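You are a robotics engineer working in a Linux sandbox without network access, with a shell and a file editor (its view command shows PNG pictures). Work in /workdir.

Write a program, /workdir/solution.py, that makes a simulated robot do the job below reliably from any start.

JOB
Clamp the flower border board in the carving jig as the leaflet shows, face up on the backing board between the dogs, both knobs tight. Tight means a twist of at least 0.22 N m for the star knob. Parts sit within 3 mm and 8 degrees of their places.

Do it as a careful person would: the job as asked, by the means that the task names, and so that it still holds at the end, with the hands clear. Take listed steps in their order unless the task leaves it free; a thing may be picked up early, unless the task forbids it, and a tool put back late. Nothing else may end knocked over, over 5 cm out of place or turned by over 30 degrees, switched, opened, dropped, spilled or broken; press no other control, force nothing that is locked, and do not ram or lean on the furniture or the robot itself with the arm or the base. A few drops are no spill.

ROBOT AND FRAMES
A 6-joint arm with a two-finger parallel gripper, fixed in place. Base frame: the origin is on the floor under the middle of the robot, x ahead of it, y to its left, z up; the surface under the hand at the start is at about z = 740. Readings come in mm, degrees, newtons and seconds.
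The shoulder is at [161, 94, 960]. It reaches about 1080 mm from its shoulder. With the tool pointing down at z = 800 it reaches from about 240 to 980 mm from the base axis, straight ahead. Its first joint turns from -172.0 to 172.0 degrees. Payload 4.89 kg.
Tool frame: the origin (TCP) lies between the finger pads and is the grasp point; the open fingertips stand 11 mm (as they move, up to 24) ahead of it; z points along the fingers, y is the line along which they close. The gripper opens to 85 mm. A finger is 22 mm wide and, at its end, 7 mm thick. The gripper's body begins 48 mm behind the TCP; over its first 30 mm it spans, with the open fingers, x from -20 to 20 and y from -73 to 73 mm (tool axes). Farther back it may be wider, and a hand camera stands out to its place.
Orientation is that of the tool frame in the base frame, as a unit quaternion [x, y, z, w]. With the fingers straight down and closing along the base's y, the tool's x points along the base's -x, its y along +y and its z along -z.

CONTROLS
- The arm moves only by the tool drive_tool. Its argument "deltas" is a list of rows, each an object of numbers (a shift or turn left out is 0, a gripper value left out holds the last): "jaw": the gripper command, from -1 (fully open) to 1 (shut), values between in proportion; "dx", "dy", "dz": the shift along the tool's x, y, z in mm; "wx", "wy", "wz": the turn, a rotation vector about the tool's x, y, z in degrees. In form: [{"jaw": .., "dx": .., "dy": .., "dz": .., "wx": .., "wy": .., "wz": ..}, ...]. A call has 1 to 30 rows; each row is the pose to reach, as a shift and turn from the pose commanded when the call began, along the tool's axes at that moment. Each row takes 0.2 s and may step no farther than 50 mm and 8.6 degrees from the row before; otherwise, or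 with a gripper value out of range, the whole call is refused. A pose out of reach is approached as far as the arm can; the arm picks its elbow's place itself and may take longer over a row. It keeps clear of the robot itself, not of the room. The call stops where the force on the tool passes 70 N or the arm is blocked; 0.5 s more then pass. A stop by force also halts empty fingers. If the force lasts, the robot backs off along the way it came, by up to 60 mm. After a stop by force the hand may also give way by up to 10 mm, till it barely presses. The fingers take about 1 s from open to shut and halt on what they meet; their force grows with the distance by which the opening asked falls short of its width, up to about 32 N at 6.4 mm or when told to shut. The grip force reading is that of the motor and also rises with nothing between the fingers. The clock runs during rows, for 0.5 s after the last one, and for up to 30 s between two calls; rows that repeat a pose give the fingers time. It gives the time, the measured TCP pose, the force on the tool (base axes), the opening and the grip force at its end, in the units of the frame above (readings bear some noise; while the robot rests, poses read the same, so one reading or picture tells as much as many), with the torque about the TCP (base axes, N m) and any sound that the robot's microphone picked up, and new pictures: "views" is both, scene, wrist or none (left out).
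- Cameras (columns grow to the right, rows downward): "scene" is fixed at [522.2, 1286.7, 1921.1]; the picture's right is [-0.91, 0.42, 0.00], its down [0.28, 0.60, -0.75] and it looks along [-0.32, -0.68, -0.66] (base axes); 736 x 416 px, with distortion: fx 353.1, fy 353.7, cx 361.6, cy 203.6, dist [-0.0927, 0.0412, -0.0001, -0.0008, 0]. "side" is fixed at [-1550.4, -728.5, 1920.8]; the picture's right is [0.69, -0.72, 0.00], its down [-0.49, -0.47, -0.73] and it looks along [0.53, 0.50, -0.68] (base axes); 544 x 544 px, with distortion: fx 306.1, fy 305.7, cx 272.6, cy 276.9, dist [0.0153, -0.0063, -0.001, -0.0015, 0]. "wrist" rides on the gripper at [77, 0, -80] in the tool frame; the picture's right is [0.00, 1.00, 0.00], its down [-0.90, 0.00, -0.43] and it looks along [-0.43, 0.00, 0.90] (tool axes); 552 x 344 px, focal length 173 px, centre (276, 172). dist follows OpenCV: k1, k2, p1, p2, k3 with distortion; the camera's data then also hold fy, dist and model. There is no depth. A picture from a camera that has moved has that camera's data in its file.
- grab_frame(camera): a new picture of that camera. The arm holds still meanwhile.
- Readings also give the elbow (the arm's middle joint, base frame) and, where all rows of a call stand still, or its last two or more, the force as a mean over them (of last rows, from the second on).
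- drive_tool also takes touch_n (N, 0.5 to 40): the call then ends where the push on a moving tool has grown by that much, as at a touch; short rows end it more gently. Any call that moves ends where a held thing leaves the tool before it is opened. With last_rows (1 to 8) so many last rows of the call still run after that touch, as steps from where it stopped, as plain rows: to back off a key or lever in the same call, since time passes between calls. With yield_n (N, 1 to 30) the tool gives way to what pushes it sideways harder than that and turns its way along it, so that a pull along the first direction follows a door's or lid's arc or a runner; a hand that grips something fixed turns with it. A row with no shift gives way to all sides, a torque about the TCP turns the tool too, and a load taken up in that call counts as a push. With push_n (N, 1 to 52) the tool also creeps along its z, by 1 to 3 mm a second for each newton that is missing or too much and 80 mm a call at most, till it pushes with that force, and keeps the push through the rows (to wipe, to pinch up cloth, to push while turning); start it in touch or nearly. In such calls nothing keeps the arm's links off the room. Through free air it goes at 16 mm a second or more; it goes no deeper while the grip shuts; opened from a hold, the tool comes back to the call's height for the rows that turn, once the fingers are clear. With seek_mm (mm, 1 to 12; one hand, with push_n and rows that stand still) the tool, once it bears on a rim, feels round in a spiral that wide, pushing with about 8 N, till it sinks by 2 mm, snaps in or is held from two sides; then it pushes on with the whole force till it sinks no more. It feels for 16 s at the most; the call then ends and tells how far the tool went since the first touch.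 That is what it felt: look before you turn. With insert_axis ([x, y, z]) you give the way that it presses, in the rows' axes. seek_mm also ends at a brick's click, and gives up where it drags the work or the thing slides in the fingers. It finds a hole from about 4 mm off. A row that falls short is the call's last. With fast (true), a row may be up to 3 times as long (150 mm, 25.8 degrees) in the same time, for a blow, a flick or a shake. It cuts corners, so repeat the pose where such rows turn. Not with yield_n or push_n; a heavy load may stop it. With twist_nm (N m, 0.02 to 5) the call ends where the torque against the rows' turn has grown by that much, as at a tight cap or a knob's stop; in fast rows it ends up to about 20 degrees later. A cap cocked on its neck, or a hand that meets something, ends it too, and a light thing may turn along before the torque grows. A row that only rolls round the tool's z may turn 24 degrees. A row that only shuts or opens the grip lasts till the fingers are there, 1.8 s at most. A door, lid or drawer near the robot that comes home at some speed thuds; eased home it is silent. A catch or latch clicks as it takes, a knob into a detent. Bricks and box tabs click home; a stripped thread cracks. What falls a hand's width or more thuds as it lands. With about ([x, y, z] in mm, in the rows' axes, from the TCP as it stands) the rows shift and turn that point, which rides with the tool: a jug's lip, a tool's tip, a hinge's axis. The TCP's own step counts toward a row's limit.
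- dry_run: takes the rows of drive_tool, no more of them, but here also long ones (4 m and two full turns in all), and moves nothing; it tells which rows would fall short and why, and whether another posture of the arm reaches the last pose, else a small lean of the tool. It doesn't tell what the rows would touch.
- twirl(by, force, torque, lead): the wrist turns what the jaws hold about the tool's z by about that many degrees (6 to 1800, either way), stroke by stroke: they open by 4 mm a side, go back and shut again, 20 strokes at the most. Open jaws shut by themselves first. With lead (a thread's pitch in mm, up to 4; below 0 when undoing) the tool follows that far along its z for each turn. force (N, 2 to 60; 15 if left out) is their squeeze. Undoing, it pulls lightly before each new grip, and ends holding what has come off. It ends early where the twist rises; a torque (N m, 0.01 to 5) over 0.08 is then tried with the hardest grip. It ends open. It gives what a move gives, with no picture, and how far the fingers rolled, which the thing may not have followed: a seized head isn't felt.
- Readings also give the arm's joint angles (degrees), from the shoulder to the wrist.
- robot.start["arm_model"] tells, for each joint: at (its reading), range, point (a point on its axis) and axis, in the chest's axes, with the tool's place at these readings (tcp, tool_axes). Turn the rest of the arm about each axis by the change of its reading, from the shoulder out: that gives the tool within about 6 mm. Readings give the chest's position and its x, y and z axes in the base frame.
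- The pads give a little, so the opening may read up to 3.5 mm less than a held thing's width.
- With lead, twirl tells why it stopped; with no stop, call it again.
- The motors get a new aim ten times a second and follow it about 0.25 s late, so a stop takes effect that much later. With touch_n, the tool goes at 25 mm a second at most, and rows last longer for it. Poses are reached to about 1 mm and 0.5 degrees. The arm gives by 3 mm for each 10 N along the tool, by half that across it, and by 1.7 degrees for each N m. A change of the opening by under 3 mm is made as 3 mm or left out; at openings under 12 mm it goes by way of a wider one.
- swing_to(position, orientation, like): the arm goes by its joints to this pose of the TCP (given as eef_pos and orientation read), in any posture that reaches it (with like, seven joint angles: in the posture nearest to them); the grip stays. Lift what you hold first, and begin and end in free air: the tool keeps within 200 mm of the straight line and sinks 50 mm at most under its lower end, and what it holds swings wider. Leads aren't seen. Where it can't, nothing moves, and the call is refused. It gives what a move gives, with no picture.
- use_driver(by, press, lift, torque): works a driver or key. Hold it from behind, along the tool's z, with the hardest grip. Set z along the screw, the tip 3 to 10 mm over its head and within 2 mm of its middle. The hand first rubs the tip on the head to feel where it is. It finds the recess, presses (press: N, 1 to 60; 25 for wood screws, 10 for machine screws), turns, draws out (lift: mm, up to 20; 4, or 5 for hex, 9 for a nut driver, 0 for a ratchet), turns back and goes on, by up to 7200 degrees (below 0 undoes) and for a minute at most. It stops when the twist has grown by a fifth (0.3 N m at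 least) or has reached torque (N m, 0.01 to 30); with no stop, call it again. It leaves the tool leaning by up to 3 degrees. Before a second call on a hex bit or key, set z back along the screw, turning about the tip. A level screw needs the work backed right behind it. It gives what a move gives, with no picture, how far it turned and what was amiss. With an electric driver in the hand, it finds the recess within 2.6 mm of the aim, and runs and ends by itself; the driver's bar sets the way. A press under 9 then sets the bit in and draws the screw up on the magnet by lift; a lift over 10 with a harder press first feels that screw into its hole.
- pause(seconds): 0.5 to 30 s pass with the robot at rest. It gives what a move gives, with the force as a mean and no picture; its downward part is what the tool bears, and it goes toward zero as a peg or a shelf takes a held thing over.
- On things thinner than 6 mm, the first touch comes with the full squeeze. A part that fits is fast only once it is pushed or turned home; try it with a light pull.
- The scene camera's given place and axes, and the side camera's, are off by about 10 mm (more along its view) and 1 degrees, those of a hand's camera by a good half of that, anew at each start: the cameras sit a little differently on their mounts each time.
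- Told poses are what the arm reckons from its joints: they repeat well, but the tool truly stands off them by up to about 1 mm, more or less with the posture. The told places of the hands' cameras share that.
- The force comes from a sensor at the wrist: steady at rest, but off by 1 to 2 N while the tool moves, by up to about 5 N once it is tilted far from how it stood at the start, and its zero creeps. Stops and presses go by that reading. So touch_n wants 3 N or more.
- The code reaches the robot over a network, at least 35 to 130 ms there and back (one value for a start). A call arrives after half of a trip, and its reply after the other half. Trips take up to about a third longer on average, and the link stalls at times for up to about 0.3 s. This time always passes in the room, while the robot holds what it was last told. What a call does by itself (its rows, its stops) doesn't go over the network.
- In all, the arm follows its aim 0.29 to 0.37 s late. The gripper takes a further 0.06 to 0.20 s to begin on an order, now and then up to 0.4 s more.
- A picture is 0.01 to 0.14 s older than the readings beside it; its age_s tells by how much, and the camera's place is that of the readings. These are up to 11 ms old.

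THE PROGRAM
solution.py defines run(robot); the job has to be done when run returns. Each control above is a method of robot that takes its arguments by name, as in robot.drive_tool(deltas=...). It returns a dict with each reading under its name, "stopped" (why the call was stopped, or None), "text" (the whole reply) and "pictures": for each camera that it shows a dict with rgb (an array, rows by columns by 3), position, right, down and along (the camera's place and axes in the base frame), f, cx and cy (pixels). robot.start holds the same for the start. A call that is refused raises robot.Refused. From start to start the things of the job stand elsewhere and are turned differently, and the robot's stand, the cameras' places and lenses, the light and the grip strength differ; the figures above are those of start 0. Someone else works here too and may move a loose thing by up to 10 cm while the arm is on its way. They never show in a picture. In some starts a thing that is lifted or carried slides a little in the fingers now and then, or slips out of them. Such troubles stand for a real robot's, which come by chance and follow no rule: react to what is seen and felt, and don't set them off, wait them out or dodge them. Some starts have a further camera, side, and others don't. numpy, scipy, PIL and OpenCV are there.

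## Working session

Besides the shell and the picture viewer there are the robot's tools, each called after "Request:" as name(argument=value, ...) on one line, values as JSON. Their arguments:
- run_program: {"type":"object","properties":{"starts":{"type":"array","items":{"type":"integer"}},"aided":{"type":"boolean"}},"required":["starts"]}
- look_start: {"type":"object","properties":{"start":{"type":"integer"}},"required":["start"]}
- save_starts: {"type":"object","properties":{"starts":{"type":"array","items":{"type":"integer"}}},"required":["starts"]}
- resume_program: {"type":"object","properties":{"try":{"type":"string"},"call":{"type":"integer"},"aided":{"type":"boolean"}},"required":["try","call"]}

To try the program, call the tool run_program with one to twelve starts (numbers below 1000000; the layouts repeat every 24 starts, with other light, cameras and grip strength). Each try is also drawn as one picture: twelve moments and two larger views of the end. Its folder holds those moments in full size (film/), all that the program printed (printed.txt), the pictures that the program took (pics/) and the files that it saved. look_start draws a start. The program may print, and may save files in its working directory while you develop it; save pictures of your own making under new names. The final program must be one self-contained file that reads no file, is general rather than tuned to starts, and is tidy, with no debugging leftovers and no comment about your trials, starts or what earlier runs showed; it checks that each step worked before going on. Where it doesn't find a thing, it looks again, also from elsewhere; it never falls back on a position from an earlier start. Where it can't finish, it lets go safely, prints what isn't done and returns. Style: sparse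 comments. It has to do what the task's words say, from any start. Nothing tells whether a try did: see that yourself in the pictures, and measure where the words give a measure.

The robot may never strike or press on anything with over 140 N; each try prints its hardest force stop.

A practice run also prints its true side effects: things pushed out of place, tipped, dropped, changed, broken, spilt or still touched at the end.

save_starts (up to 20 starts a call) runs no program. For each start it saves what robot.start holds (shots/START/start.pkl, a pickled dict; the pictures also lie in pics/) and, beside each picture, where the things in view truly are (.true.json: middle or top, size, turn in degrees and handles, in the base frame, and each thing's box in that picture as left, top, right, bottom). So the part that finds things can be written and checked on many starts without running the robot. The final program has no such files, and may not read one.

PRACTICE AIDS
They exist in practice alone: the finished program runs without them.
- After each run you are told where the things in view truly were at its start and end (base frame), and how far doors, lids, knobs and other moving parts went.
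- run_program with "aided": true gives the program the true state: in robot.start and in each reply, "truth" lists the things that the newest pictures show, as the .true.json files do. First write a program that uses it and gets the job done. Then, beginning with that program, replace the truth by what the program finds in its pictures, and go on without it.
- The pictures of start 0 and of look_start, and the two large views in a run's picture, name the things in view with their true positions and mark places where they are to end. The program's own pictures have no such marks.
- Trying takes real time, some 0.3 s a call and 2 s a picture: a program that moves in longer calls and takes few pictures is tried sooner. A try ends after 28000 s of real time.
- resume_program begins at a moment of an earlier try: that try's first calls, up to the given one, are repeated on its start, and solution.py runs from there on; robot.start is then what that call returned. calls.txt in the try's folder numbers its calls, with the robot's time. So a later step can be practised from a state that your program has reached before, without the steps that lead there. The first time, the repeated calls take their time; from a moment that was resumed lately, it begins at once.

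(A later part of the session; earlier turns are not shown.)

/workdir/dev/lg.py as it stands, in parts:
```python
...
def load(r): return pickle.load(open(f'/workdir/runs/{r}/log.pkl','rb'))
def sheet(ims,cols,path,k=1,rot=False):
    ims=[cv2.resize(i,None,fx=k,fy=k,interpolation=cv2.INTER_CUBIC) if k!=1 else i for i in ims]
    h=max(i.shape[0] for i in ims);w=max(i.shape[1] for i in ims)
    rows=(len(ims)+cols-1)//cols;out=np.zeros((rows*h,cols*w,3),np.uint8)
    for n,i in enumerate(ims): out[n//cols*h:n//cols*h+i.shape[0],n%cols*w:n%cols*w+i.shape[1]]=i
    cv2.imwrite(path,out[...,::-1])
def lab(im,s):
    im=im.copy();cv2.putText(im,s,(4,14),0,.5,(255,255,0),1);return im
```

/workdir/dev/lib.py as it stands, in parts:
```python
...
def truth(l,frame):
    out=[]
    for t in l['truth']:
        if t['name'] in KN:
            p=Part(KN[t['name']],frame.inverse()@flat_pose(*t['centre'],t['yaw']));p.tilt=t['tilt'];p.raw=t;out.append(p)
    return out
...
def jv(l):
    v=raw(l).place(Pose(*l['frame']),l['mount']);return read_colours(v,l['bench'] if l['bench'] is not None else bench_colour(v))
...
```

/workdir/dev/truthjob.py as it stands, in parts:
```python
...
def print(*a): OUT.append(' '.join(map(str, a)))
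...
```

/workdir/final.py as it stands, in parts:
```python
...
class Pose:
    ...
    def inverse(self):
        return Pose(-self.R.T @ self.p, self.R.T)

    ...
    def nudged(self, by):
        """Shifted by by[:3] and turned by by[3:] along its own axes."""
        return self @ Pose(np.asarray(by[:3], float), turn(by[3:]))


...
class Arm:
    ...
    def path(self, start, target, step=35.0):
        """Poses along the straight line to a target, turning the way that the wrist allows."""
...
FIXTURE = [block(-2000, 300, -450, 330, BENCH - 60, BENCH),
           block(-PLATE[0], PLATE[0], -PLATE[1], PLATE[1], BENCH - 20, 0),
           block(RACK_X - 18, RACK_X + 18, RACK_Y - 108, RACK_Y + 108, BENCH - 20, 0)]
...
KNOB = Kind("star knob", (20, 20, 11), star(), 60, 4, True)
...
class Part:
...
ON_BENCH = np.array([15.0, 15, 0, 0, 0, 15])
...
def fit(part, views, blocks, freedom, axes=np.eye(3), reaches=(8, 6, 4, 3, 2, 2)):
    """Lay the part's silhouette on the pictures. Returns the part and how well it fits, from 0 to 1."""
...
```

```bash
cd /workdir && python dev/ev.py 020_start5 020_start14 | cut -c1-190
```

```text
== 020_start5
FORCED DROP dog P[-33.7,38.4,107.3] 5 10
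31 t63 L11 lower False w0.0 atP[-33.6,38.6,80.7] tilt-0
53 t105 L20 survey
53 t105 L20 choose (dog[45.2,32,25]y0t0 G[0,0,25.6]w24/40 P[-65,41,5] True)
61 t118 L22 pick True w24.0 tilt-0 q1.00 q0.97
65 t129 L23 lower True w24.0 atP[-64.7,42.1,5.1] tilt-1 q0.86
FORCED DROP back P[0.9,-0.5,105.4] 4 7
130 t229 L40 lower False w0.0 atP[1.1,-0.5,90.6] tilt0
143 t252 L45 in_place None q0.05 q0.12
149 t264 L48 in_place None q0.14 q0.16
187 t350 L64 survey
   TRUE pale back [29,66,25] tilt 44 off 114.6
   TRUE dog [66,40,5] tilt 0 off 81.4
   TRUE dog [-64,41,5] tilt 0 off 81.7
187 t350 L64 choose None
228 t444 L82 survey
   TRUE pale back [29,66,25] tilt 44 off 114.6
   TRUE dog [66,40,5] tilt 0 off 81.4
   TRUE dog [-64,41,5] tilt 0 off 81.7
228 t444 L82 choose None
275 t553 L103 survey
   TRUE pale back [29,66,25] tilt 44 off 114.6
   TRUE dog [66,40,5] tilt 0 off 81.4
   TRUE dog [-64,41,5] tilt 0 off 81.7
275 t553 L103 choose None
315 t643 L121 survey dog[-110.4,-249.3,12.6]y1t168
   TRUE pale back [29,66,25] tilt 44 off 114.6
   TRUE dog [66,40,5] tilt 0 off 81.4
   TRUE dog [-64,41,5] tilt 0 off 81.7
315 t643 L121 choose None  cpu3
355 t737 L139 survey
   TRUE pale back [29,66,25] tilt 44 off 114.6
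   TRUE dog [66,40,5] tilt 0 off 81.4
   TRUE dog [-64,41,5] tilt 0 off 81.7
355 t737 L139 choose None
401 t842 L160 survey
   TRUE pale back [29,66,25] tilt 44 off 114.6
   TRUE dog [66,40,5] tilt 0 off 81.4
   TRUE dog [-64,41,5] tilt 0 off 81.7
401 t842 L160 choose None
447 t947 L181 survey
   TRUE pale back [29,66,25] tilt 44 off 114.6
   TRUE dog [66,40,5] tilt 0 off 81.4
   TRUE dog [-64,41,5] tilt 0 off 81.7
447 t947 L181 choose None
488 t1039 L199 survey
   TRUE pale back [29,66,25] tilt 44 off 114.6
   TRUE dog [66,40,5] tilt 0 off 81.4
   TRUE dog [-64,41,5] tilt 0 off 81.7
488 t1039 L199 choose None
534 t1147 L220 survey
   TRUE pale back [29,66,25] tilt 44 off 114.6
   TRUE dog [66,40,5] tilt 0 off 81.4
   TRUE dog [-64,41,5] tilt 0 off 81.7

== 020_start14
FORCED DROP bar P[-84.1,-102.3,108.2] 0 11
134 t222 L41 lower False w0.0 atP[-84.2,-102.2,90.1] tilt0
141 t232 L43 survey
141 t232 L43 choose (bar[-153.7,-165.8,-18]y88t0 G[0,0,18.4]w28/44 P[118,0,44] True)
148 t242 L45 pick True w28.0 tilt-0 q0.93 q0.92
152 t251 L46 lower True w28.0 atP[118.1,-0.3,43.9] tilt0 q0.71
FORCED DROP bar P[-118.3,0.3,109.2] 6 8
165 t270 L49 lower False w0.0 atP[-117.8,0.3,90.5] tilt0
172 t281 L51 survey
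   TRUE bar [119,-0,44] tilt 180 off 0.8
172 t281 L51 choose (bar[-188.6,109.7,-18]y68t0 G[0,0,18.4]w28/44 P[-118,0,44] True)
179 t291 L53 pick True w28.0 tilt0 q0.95 q0.98
183 t299 L54 lower True w28.0 atP[-118.8,-0.1,43.9] tilt-0 q0.82
FORCED DROP knob P[84.1,0.3,127.4] 6 11
201 t327 L59 lower False w0.0 atP[84,0.2,108.3] tilt0
208 t336 L61 survey
   TRUE bar [119,-0,44] tilt 180 off 0.8
208 t336 L61 choose (knob[7.1,-4.4,47]y-1t0 G[0,0,18.8]w34.4/50.4 P[118,0,70] True)
215 t346 L63 pick True w34.4 tilt0 q0.99 q0.98
219 t352 L64 lower True w34.4 atP[117.6,-0.2,70.4] tilt-0 q0.96
FORCED DROP knob P[-118.5,-0.2,128.6] 6 8
232 t371 L67 lower False w0.0 atP[-118.5,0.2,109.6] tilt0
254 t418 L76 survey knob[-121.5,-41,19.4]y-76t90
   TRUE bar [119,-0,44] tilt 180 off 0.8
   TRUE knob [-121,-40,17] tilt 90 off 2.4
254 t418 L76 choose (knob[-121.5,-41,19.4]y-76t90 G[9.5,0,24]w40/48 P[-118,0,70] True)
260 t432 L78 pick False w28.0 tilt28 q0.78 q0.80
290 t495 L90 survey knob[-114.9,-38.7,19.4]y-68t90
   TRUE bar [119,-0,44] tilt 180 off 0.8
   TRUE knob [-115,-39,17] tilt 90 off 2.3
290 t495 L90 choose (knob[-114.9,-38.7,19.4]y-68t90 G[13.9,0,18.8]w34.4/50.4 P[-340,160,-6.6] False)  cpu6
295 t512 L92 pick False w50.4 tilt-26 q0.83 q0.00
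323 t571 L104 survey knob[-114.7,-38.6,19.4]y-67t90
   TRUE bar [119,-0,44] tilt 180 off 0.8
   TRUE knob [-115,-39,17] tilt 90 off 2.4
323 t571 L104 choose (knob[-114.7,-38.6,19.4]y-67t90 G[13.9,0,18.8]w34.4/50.4 P[-340,160,-6.6] False)  cpu5
328 t587 L106 pick False w50.4 tilt-26 q0.85 q0.00
349 t632 L115 survey knob[-115.1,-38.8,19.4]y-67t90
   TRUE bar [119,-0,44] tilt 180 off 0.8
   TRUE knob [-115,-39,17] tilt 90 off 2.3
349 t632 L115 choose (knob[-115.1,-38.8,19.4]y-67t90 G[13.9,0,18.8]w34.4/50.4 P[-340,160,-6.6] False)  cpu5
353 t647 L117 pick False w50.4 tilt-25 q0.86 q0.00
382 t706 L129 survey knob[-114.6,-38.5,19.4]y-67t90
   TRUE bar [119,-0,44] tilt 180 off 0.8
   TRUE knob [-115,-39,17] tilt 90 off 2.4
382 t706 L129 choose (knob[-114.6,-38.5,19.4]y-67t90 G[18.2,0,16.3]w34.4/50.4 P[-340,160,-6.6] False)  cpu5
386 t721 L131 pick False w50.4 tilt-26 q0.93 q0.00
407 t766 L140 survey knob[-115.1,-38.8,19.4]y-67t90
   TRUE bar [119,-0,44] tilt 180 off 0.8
   TRUE knob [-115,-39,17] tilt 90 off 2.3
407 t766 L140 choose (knob[-115.1,-38.8,19.4]y-67t90 G[13.9,0,18.8]w34.4/50.4 P[-340,160,-6.6] False)  cpu5
412 t782 L142 pick False w50.4 tilt-26 q0.86 q0.00
440 t840 L154 survey knob[-114.8,-38.9,19.4]y-67t90
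   TRUE bar [119,-0,44] tilt 180 off 0.8
   TRUE knob [-115,-39,17] tilt 90 off 2.3
440 t840 L154 choose (knob[-114.8,-38.9,19.4]y-67t90 G[13.9,0,18.8]w34.4/50.4 P[-340,160,-6.6] False)  cpu5
444 t856 L156 pick False w50.4 tilt-26 q0.89 q0.00
472 t914 L168 survey knob[-114.8,-38.6,19.4]y-67t90
   TRUE bar [119,-0,44] tilt 180 off 0.8
   TRUE knob [-115,-39,17] tilt 90 off 2.4
472 t914 L168 choose (knob[-114.8,-38.6,19.4]y-67t90 G[13.9,-0,18.8]w34.4/50.4 P[-340,160,-6.6] False)  cpu5
477 t930 L170 pick False w50.4 tilt-26 q0.84 q0.00
498 t975 L179 survey knob[-114.7,-38.6,19.4]y-67t90
   TRUE bar [119,-0,44] tilt 180 off 0.8
   TRUE knob [-115,-39,17] tilt 90 off 2.4
498 t975 L179 choose (knob[-114.7,-38.6,19.4]y-67t90 G[18.2,0,16.3]w34.4/50.4 P[-340,160,-6.6] False)  cpu6
503 t992 L181 pick False w50.4 tilt-26 q0.89 q0.00
524 t1038 L190 survey knob[-114.7,-38.7,19.4]y-67t90
   TRUE bar [119,-0,44] tilt 180 off 0.8
   TRUE knob [-115,-39,17] tilt 90 off 2.4
```

```bash
cd /workdir && for r in 020_start15 020_start16 020_start17; do python dev/ev.py $r | cut -c1-170 | awk '/FORCED/{buf=""} {buf=buf $0 "\n"} END{printf "%s", buf}' | head -22; echo; done
```

```text
FORCED DROP flow P[-0.2,-0.3,103.3] 6 8
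116 t191 L35 lower False w0.0 atP[-0.6,-0.3,89.7] tilt0
129 t214 L40 in_place None q0.07 q0.07
135 t227 L43 in_place None q0.00 q0.00
141 t239 L46 in_place None q0.00 q0.01
164 t302 L56 survey flow[-13.8,14.2,35.7]y-12t5 dog[128.4,-244.2,-14]y0t90
   TRUE pale back [-1,-4,8] tilt 0 off 35.0
   TRUE flower border board [-14,15,36] tilt 5 off 0.8
   TRUE dog [-66,41,5] tilt 0 off 65.7
   TRUE dog [128,-244,-14] tilt 90 off 0.8
164 t302 L56 choose (flow[-13.8,14.2,35.7]y-12t5 G[0,0,11.5]w56/72 P[-340,160,-16] False)
172 t316 L58 pick True w56.0 tilt-0 q0.99 q0.98
176 t326 L59 lower True w56.0 atP[-340,160.1,-16] tilt-5 q0.99
200 t376 L68 survey dog[128.3,-244.1,-14]y0t90
   TRUE dog [128,-244,-14] tilt 90 off 0.7
200 t376 L68 choose (dog[-65.1,40.8,5]y0t0 G[-5,0,25.6]w24/40 P[-65,41,5] True)
208 t392 L70 pick True w23.9 tilt0 q0.93 q0.86
213 t403 L71 lower True w23.9 atP[-65.7,41.3,4.9] tilt-1 q0.78
252 t479 L84 survey dog[128.2,-244,-14]y0t90
   TRUE dog [128,-244,-14] tilt 90 off 0.6
252 t479 L84 choose (dog[128.2,-244,-14]y0t90 G[3.1,0,16]w50/66 P[20,160,-14] False)  cpu7
262 t506 L86 pick True w50.0 tilt-30 q0.88 q0.86

FORCED DROP back P[1.1,-0.6,105.4] 5 8
173 t350 L53 lower False w0.0 atP[1,-0.7,91.1] tilt-0
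196 t398 L62 survey back[40.2,122,2]y5t90
   TRUE pale back [41,121,3] tilt 90 off 1.5
196 t398 L62 choose (back[40.2,122,2]y5t90 G[0,0,16]w16/32 P[-340,160,2] False)
203 t410 L64 pick True w16.0 tilt-0 q1.00 q0.98
207 t418 L65 lower True w16.0 atP[-339.8,159.6,1.8] tilt-0 q0.85
229 t465 L74 survey back[-339.9,160.8,2]y45t90
   TRUE pale back [-339,160,3] tilt 90 off 1.2
229 t465 L74 choose (back[-339.9,160.8,2]y45t90 G[0,0,16]w16/32 P[-340,160,2] False)
236 t478 L76 pick True w16.0 tilt0 q1.00 q0.95
240 t484 L77 lower True w16.0 atP[-340,159.8,2] tilt0 q0.87
262 t531 L86 survey back[-340.1,160.7,2]y45t90
   TRUE pale back [-339,160,3] tilt 90 off 1.3
262 t531 L86 choose (back[-340.1,160.7,2]y45t90 G[0,0,16]w16/32 P[-340,160,2] False)
269 t544 L88 pick True w16.0 tilt-0 q1.00 q0.99
273 t549 L89 lower True w16.0 atP[-340.5,159.8,1.7] tilt-0 q0.88
296 t597 L98 survey back[-340.7,160.6,2]y45t90
   TRUE pale back [-340,160,3] tilt 90 off 1.6
296 t597 L98 choose (back[-340.7,160.6,2]y45t90 G[0,0,16]w16/32 P[-340,160,2] False)
303 t609 L100 pick True w16.0 tilt-0 q1.00 q0.97
307 t614 L101 lower True w16.0 atP[-340.3,160.3,1.7] tilt0 q0.86

FORCED DROP flow P[-19.9,-1,103.4] 4 7
226 t415 L72 lower False w0.0 atP[0.3,-1,90.5] tilt0
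233 t426 L74 survey
233 t426 L74 choose (flow[-46.7,125.1,-16]y2t0 G[0,0,24.5]w56/60 P[0,0,26] True)
238 t436 L76 pick False w60.0 tilt0 q1.00 q1.00
244 t446 L78 survey
244 t446 L78 choose (flow[-46.5,124.8,-16]y2t0 G[0,0,24.5]w56/60 P[0,0,26] True)
249 t456 L80 pick False w60.0 tilt-0 q1.00 q0.99
255 t466 L82 survey
255 t466 L82 choose (flow[-46.6,125.1,-16]y2t0 G[0,0,24.5]w56/60 P[0,0,26] True)
260 t476 L84 pick False w60.0 tilt0 q1.00 q1.00
266 t486 L86 survey
266 t486 L86 choose (flow[-46.6,125,-16]y2t0 G[0,0,24.5]w56/60 P[0,0,26] True)
271 t496 L88 pick False w60.0 tilt0 q1.00 q1.00
277 t506 L90 survey
277 t506 L90 choose (flow[-46.8,125.1,-16]y2t0 G[0,0,24.5]w56/60 P[0,0,26] True)
282 t516 L92 pick False w60.4 tilt-0 q1.00 q1.00
288 t526 L94 survey
288 t526 L94 choose (flow[-46.8,125.2,-16]y2t0 G[0,0,24.5]w56/60 P[0,0,26] True)
293 t536 L96 pick False w60.0 tilt0 q1.00 q1.00
299 t546 L98 survey
299 t546 L98 choose (flow[-46.7,125.1,-16]y2t0 G[0,0,24.5]w56/60 P[0,0,26] True)
```

```bash
cd /workdir && ls runs/020_start5 | head; cat dev/lg.py
```

```text
calls.txt
film
film.png
log.pkl
out.txt
pics
printed.txt
solution.py
import pickle,sys,numpy as np,cv2,glob
def load(r): return pickle.load(open(f'/workdir/runs/{r}/log.pkl','rb'))
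def sheet(ims,cols,path,k=1,rot=False):
    ims=[cv2.resize(i,None,fx=k,fy=k,interpolation=cv2.INTER_CUBIC) if k!=1 else i for i in ims]
    h=max(i.shape[0] for i in ims);w=max(i.shape[1] for i in ims)
    rows=(len(ims)+cols-1)//cols;out=np.zeros((rows*h,cols*w,3),np.uint8)
    for n,i in enumerate(ims): out[n//cols*h:n//cols*h+i.shape[0],n%cols*w:n%cols*w+i.shape[1]]=i
    cv2.imwrite(path,out[...,::-1])
def lab(im,s):
    im=im.copy();cv2.putText(im,s,(4,14),0,.5,(255,255,0),1);return im
```

```bash
cd /workdir && python dev/ev.py 020_start15 | cut -c1-170 | awk '/FORCED/{buf=""} {buf=buf $0 "\n"} END{printf "%s", buf}' | sed -n '22,50p'; grep -n -m6 -A4 '^23[3-8] ' runs/020_start17/out.txt | cut -c1-220 | head -20; sed -n '233,240p' runs/020_start17/calls.txt | cut -c1-200
```

```text
262 t506 L86 pick True w50.0 tilt-30 q0.88 q0.86
267 t517 L87 lower True w50.0 atP[19.6,159.6,-13.8] tilt-30 q0.68
289 t560 L96 survey dog[19.7,160.6,-14]y0t90
   TRUE dog [20,160,-14] tilt 90 off 0.4
289 t560 L96 choose (dog[19.7,160.6,-14]y0t90 G[-9.9,0,26.5]w24/40 P[65,-41,5] True)
293 t566 L98 pick False w40.5 tilt-30 q0.89 q0.00
314 t611 L107 survey dog[84.9,156.9,-14]y-15t90
   TRUE dog [84,157,-14] tilt 90 off 0.9
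314 t611 L107 choose (dog[84.9,156.9,-14]y-15t90 G[-9.9,-0,26.5]w24/40 P[65,-41,5] True)
318 t617 L109 pick False w40.0 tilt-30 q0.81 q0.54
339 t662 L118 survey dog[84.8,156.9,-14]y-15t90
   TRUE dog [84,157,-14] tilt 90 off 0.8
339 t662 L118 choose (dog[84.8,156.9,-14]y-15t90 G[-9.9,0,26.5]w24/40 P[65,-41,5] True)
343 t668 L120 pick False w40.5 tilt-30 q0.78 q0.55
365 t714 L129 survey dog[84.9,156.8,-14]y-15t90
   TRUE dog [84,157,-14] tilt 90 off 0.8
365 t714 L129 choose (dog[84.9,156.8,-14]y-15t90 G[-9.9,0,26.5]w24/40 P[65,-41,5] True)
369 t720 L131 pick False w40.5 tilt-30 q0.78 q0.58
390 t766 L140 survey dog[84.7,157,-14]y-15t90
   TRUE dog [84,157,-14] tilt 90 off 0.7
390 t766 L140 choose (dog[84.7,157,-14]y-15t90 G[-9.9,0,26.5]w24/40 P[65,-41,5] True)
394 t773 L142 pick False w40.0 tilt-30 q0.83 q0.54
415 t818 L151 survey dog[84.9,157,-14]y-15t90
   TRUE dog [84,157,-14] tilt 90 off 0.8
415 t818 L151 choose (dog[84.9,157,-14]y-15t90 G[-9.9,0,26.5]w24/40 P[65,-41,5] True)
419 t824 L153 pick False w40.0 tilt-30 q0.83 q0.59
440 t868 L162 survey dog[84.8,156.8,-14]y-15t90
   TRUE dog [84,157,-14] tilt 90 off 0.7
440 t868 L162 choose (dog[84.8,156.8,-14]y-15t90 G[-9.9,0,26.5]w24/40 P[65,-41,5] True)
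135:233 t426 L74 in_place (backing board[0.0, 0.0, 8.0]y0t0 .. 2.60) = backing board[-0.0, -0.5, 8.0]y-0t0  
136-    fit in_place q0.91 [-0.6, 0.9, 0.0] [0.0, 0.0, 0.0]
137:233 t426 L74 in_place (bench dog[65.0, -41.0, 5.0]y-30t0 .. 2.60) = bench dog[64.4, -40.1, 5.0]y-30t0  
138-    fit in_place q0.82 [-0.2, 0.1, 0.0] [0.0, 0.0, 0.0]
139:233 t426 L74 in_place (bench dog[-65.0, -41.0, 5.0]y0t0 .. 2.60) = bench dog[-65.2, -40.9, 5.0]y0t0  
140-    fit in_place q0.90 [-0.0, -0.6, 0.0] [0.0, 0.0, 0.0]
141:233 t426 L74 in_place (bench dog[65.0, 41.0, 5.0]y-120t0 .. 2.60) = bench dog[65.0, 40.4, 5.0]y-120t0  
142-    fit in_place q0.87 [0.3, -0.6, 0.0] [0.0, 0.0, 0.0]
143:233 t426 L74 in_place (bench dog[-65.0, 41.0, 5.0]y0t0 .. 2.60) = bench dog[-64.7, 40.4, 5.0]y0t0  
144:233 t426 L74 survey () = None (flower board[-46.7, 125.1, -16.0]y2t0 clamp bar[-22.6, -146.7, -18.0]y161t0 clamp bar[-330.4, 35.0, -18.0]y91t0 star knob[-182.4, -58.2, -15.0]y20t0 star knob[-205.4, 17.6, -15.0]y42t0)
145-233 t426 L74 choose (flower board[0.0, 0.0, 26.0]y0t0) = (flower board[-46.7, 125.1, -16.0]y2t0 G[0.0, 0.0, 24.5]w56/60 P[0.0, 0.0, 26.0] True)  
146-    fit reach_for q1.00 [0.2, -0.3, 0.0] [0.0, 0.0, -0.1]
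147-    fit reach_for q1.00 [0.1, -0.2, 0.0] [0.0, 0.0, -0.0]
148-238 t436 L76 reach_for (flower board[-46.7, 125.1, -16.0]y2t0 G[0.0, 0.0, 24.5]w56/60) = False  
233 426.4 s grab_frame
234 432.4 s drive_tool
235 432.5 s grab_frame
236 433.8 s drive_tool
237 433.9 s grab_frame
238 436.1 s drive_tool
239 437.6 s drive_tool
240 439.7 s drive_tool
```

```bash
cd /workdir && for r in 017_start13 016_start19 015_start19; do grep -n 'left the\|FORCED' -B3 -A3 runs/$r/out.txt | cut -c1-200 | grep -v ' fit ' | head -24; done
```

```text
51-88 t164 L27 reach_for (backing board[130.4, 163.5, -18.0]y20t0 G[0.0, 0.0, 14.5]w56/72) = True  
52:      > 90 drive_tool 168.0 ['stopped in row 5: the held thing left the tool; the commanded pose is now the measured one']
53-90 t168 L27 pick (backing board[130.4, 163.5, -18.0]y20t0 G[0.0, 0.0, 14.5]w56/72) = False w41.2 tilt0 
54-97 t181 L29 survey () = None (flower board[-149.1, 167.6, -16.0]y-8t0 backing board[131.0, 161.9, -18.0]y20t0 clamp bar[-242.0, 57.6, -18.0]y122t0 clamp bar[-364.6, 26.9, -18.0]y117t0 star knob[-23
55-97 t181 L29 choose (backing board[0.0, 0.0, 8.0]y0t0) = (backing board[131.0, 161.9, -18.0]y20t0 G[0.0, 0.0, 14.5]w56/72 P[0.0, 0.0, 8.0] True)  
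--
68-117 t217 L35 reach_for (flower board[-149.1, 167.6, -16.0]y-8t0 G[0.0, 0.0, 13.0]w56/72) = True  
69-119 t221 L35 pick (flower board[-149.1, 167.6, -16.0]y-8t0 G[0.0, 0.0, 13.0]w56/72) = True w56.0 tilt-0 
70:      > 120 drive_tool 222.9 ['stopped in row 4: the held thing left the tool; the commanded pose is now the measured one']
71-120 t223 L35 lower (P[0.0, 0.0, 26.0] True) = False w10.8 atP[-148.1, 168.7, 93.2] tilt-0 
72-122 t227 L35 put_aside () = None  
73-127 t235 L37 survey () = None (flower board[-148.6, 170.2, -16.0]y-7t0 clamp bar[-241.9, 57.7, -18.0]y122t0 clamp bar[-364.6, 27.1, -18.0]y117t0 star knob[-231.9, -106.8, -15.0]y33t0 star knob[-238
--
77-132 t244 L39 reach_for (flower board[-148.6, 170.2, -16.0]y-7t0 G[0.0, 0.0, 13.0]w56/72) = True  
78-134 t248 L39 pick (flower board[-148.6, 170.2, -16.0]y-7t0 G[0.0, 0.0, 13.0]w56/72) = True w56.0 tilt0 
79:FORCED DROP flower board P[-63.2, 73.0, 115.5] 1 8
80-137 t253 L39 lower (P[0.0, 0.0, 26.0] True) = False w0.0 atP[-63.3, 73.0, 102.1] tilt-0 
81-139 t257 L39 put_aside () = None  
82-144 t266 L41 survey () = None (flower board[-125.1, 133.3, -16.0]y-3t0 clamp bar[-241.8, 57.7, -18.0]y122t0 clamp bar[-364.5, 26.9, -18.0]y117t0 star knob[-231.6, -107.6, -15.0]y33t0 star knob[-238
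--
116-191 t343 L55 reach_for (star knob[-238.5, -29.5, -15.0]y18t0 G[0.0, 0.0, 18.8]w34.4/50.4) = True  
117-193 t346 L55 pick (star knob[-238.5, -29.5, -15.0]y18t0 G[0.0, 0.0, 18.8]w34.4/50.4) = True w34.4 tilt0 
118:FORCED DROP star knob P[20.6, -7.5, 129.0] 5 12
119-196 t354 L55 lower (P[118.0, 0.0, 70.0] True) = False w0.0 atP[20.5, -7.2, 109.6] tilt0 
7-26 t54 L11 reach_for (bench dog[216.6, 17.2, 5.0]y0t0 G[0.0, 0.0, 25.6]w24/40) = True  
8-28 t58 L11 pick (bench dog[216.6, 17.2, 5.0]y0t0 G[0.0, 0.0, 25.6]w24/40) = True w23.9 tilt-0 
9:      > 30 drive_tool 61.7 ['stopped in row 10: the held thing left the tool; the commanded pose is now the measured one']
10-30 t62 L11 lower (P[-65.0, 41.0, 5.0] True) = False w0.0 atP[-65.3, 41.6, 93.7] tilt-0 
11-32 t65 L11 put_aside () = None  
12-52 t105 L20 note_fallen (bench dog ..) = None  cpu6
```

```bash
cd /workdir && cat > /tmp/a.py <<'E'
import sys;sys.path.insert(0,'dev')
from lib import *
L=load('020_start5');ims=[]
for i in (40,41,43,46,49,51): ims.append(lab(L[i]['pic']['rgb'],f"{i} {L[i]['tag']}"))
L=load('020_start14');ims+=[lab(L[i]['pic']['rgb'],f"14:{i}") for i in (90,91)]
L=load('020_start15');ims+=[lab(L[i]['pic']['rgb'],f"15:{i}") for i in (108,)]
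sheet(ims,3,'v/a.png')
E
python /tmp/a.py
```

```text
(no output)
```

View /workdir/v/a.png

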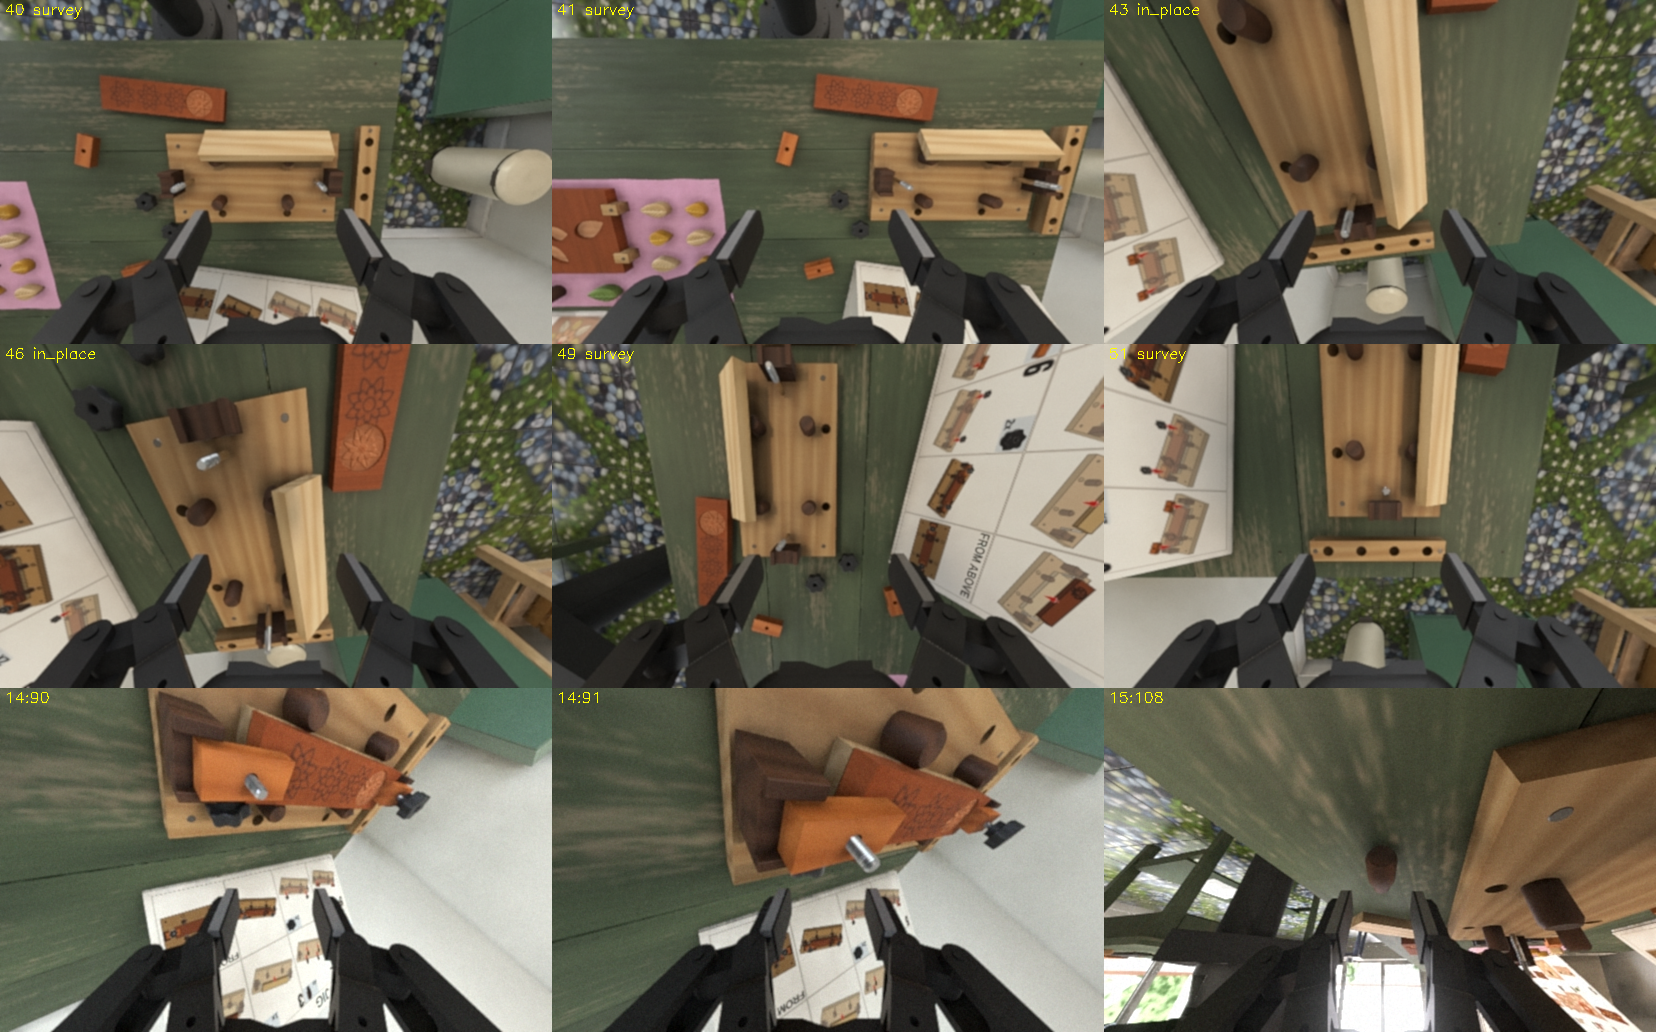

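```bash
cd /workdir && cat > /tmp/a.py <<'E'
import sys;sys.path.insert(0,'dev')
from lib import *
for r in ('016_start1','016_start2','016_start4','016_start8','020_start12','020_start18'):
    L=load(r);S=[l for l in L if l['tag']=='survey'][:2];V=[jv(l) for l in S]
    fr=Pose(*S[0]['frame']);ks=[p for p in truth(S[1],fr) if p.kind is KNOB]
    for k in ks:
        up=fit(k,V,FIXTURE[1:],ON_BENCH);dn=fit(Part(KNOB,k.pose.nudged([0,0,0,180,0,0])),V,FIXTURE[1:],ON_BENCH)
        out=[]
        for l in L:
            if l['tag']=='reach_for' and np.linalg.norm((fr.inverse()@Pose(*l['tool'])).p[:2]-k.pose.p[:2])<8:
                v=jv(l);a=fit(k,[v],FIXTURE[1:],ON_BENCH);b=fit(Part(KNOB,k.pose.nudged([0,0,0,180,0,0])),[v],FIXTURE[1:],ON_BENCH)
                out.append('%.2f/%.2f'%(a[1],b[1]))
        print(r,'%.2f %.2f'%(up[1],dn[1]),out)
E
python /tmp/a.py; grep -h 'TRUE star knob' runs/0{18,19,20}_*/out.txt | awk '{print $(NF-2)}' | sort -n | uniq -c; grep -h 'fit reach_for' runs/01[5-9]_*/out.txt runs/020_start{12,18,20}/out.txt | awk '{print substr($3,2,3)}' | sort | uniq -c
```

```text
016_start1 0.85 0.69 ['0.92/0.84', '0.92/0.55']
016_start1 0.99 0.99 ['0.98/0.93', '0.91/0.62']
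016_start2 0.87 0.67 ['0.95/0.90', '0.82/0.64']
016_start2 0.94 0.67 ['0.93/0.83', '0.91/0.60']
016_start4 0.80 0.63 ['0.88/0.68', '0.94/0.49']
016_start4 0.91 0.69 ['0.92/0.83', '0.92/0.51']
016_start8 0.90 0.62 ['0.97/0.86', '0.96/0.62']
016_start8 0.96 0.66 ['0.97/0.77', '0.00/0.00']
020_start12 0.91 0.70 []
020_start12 0.95 0.93 ['0.92/0.87', '0.95/0.72']
020_start18 0.93 0.64 ['0.96/0.87', '0.95/0.59']
020_start18 0.97 0.96 ['0.90/0.76', '0.92/0.61']
     10 0
      2 51
     11 90
      1 180
      6 0.0
      5 0.6
      8 0.7
     39 0.8
    282 0.9
    128 1.0grep: runs/018_*/out.txt: No such file or directory
grep: runs/019_*/out.txt: No such file or directory
```

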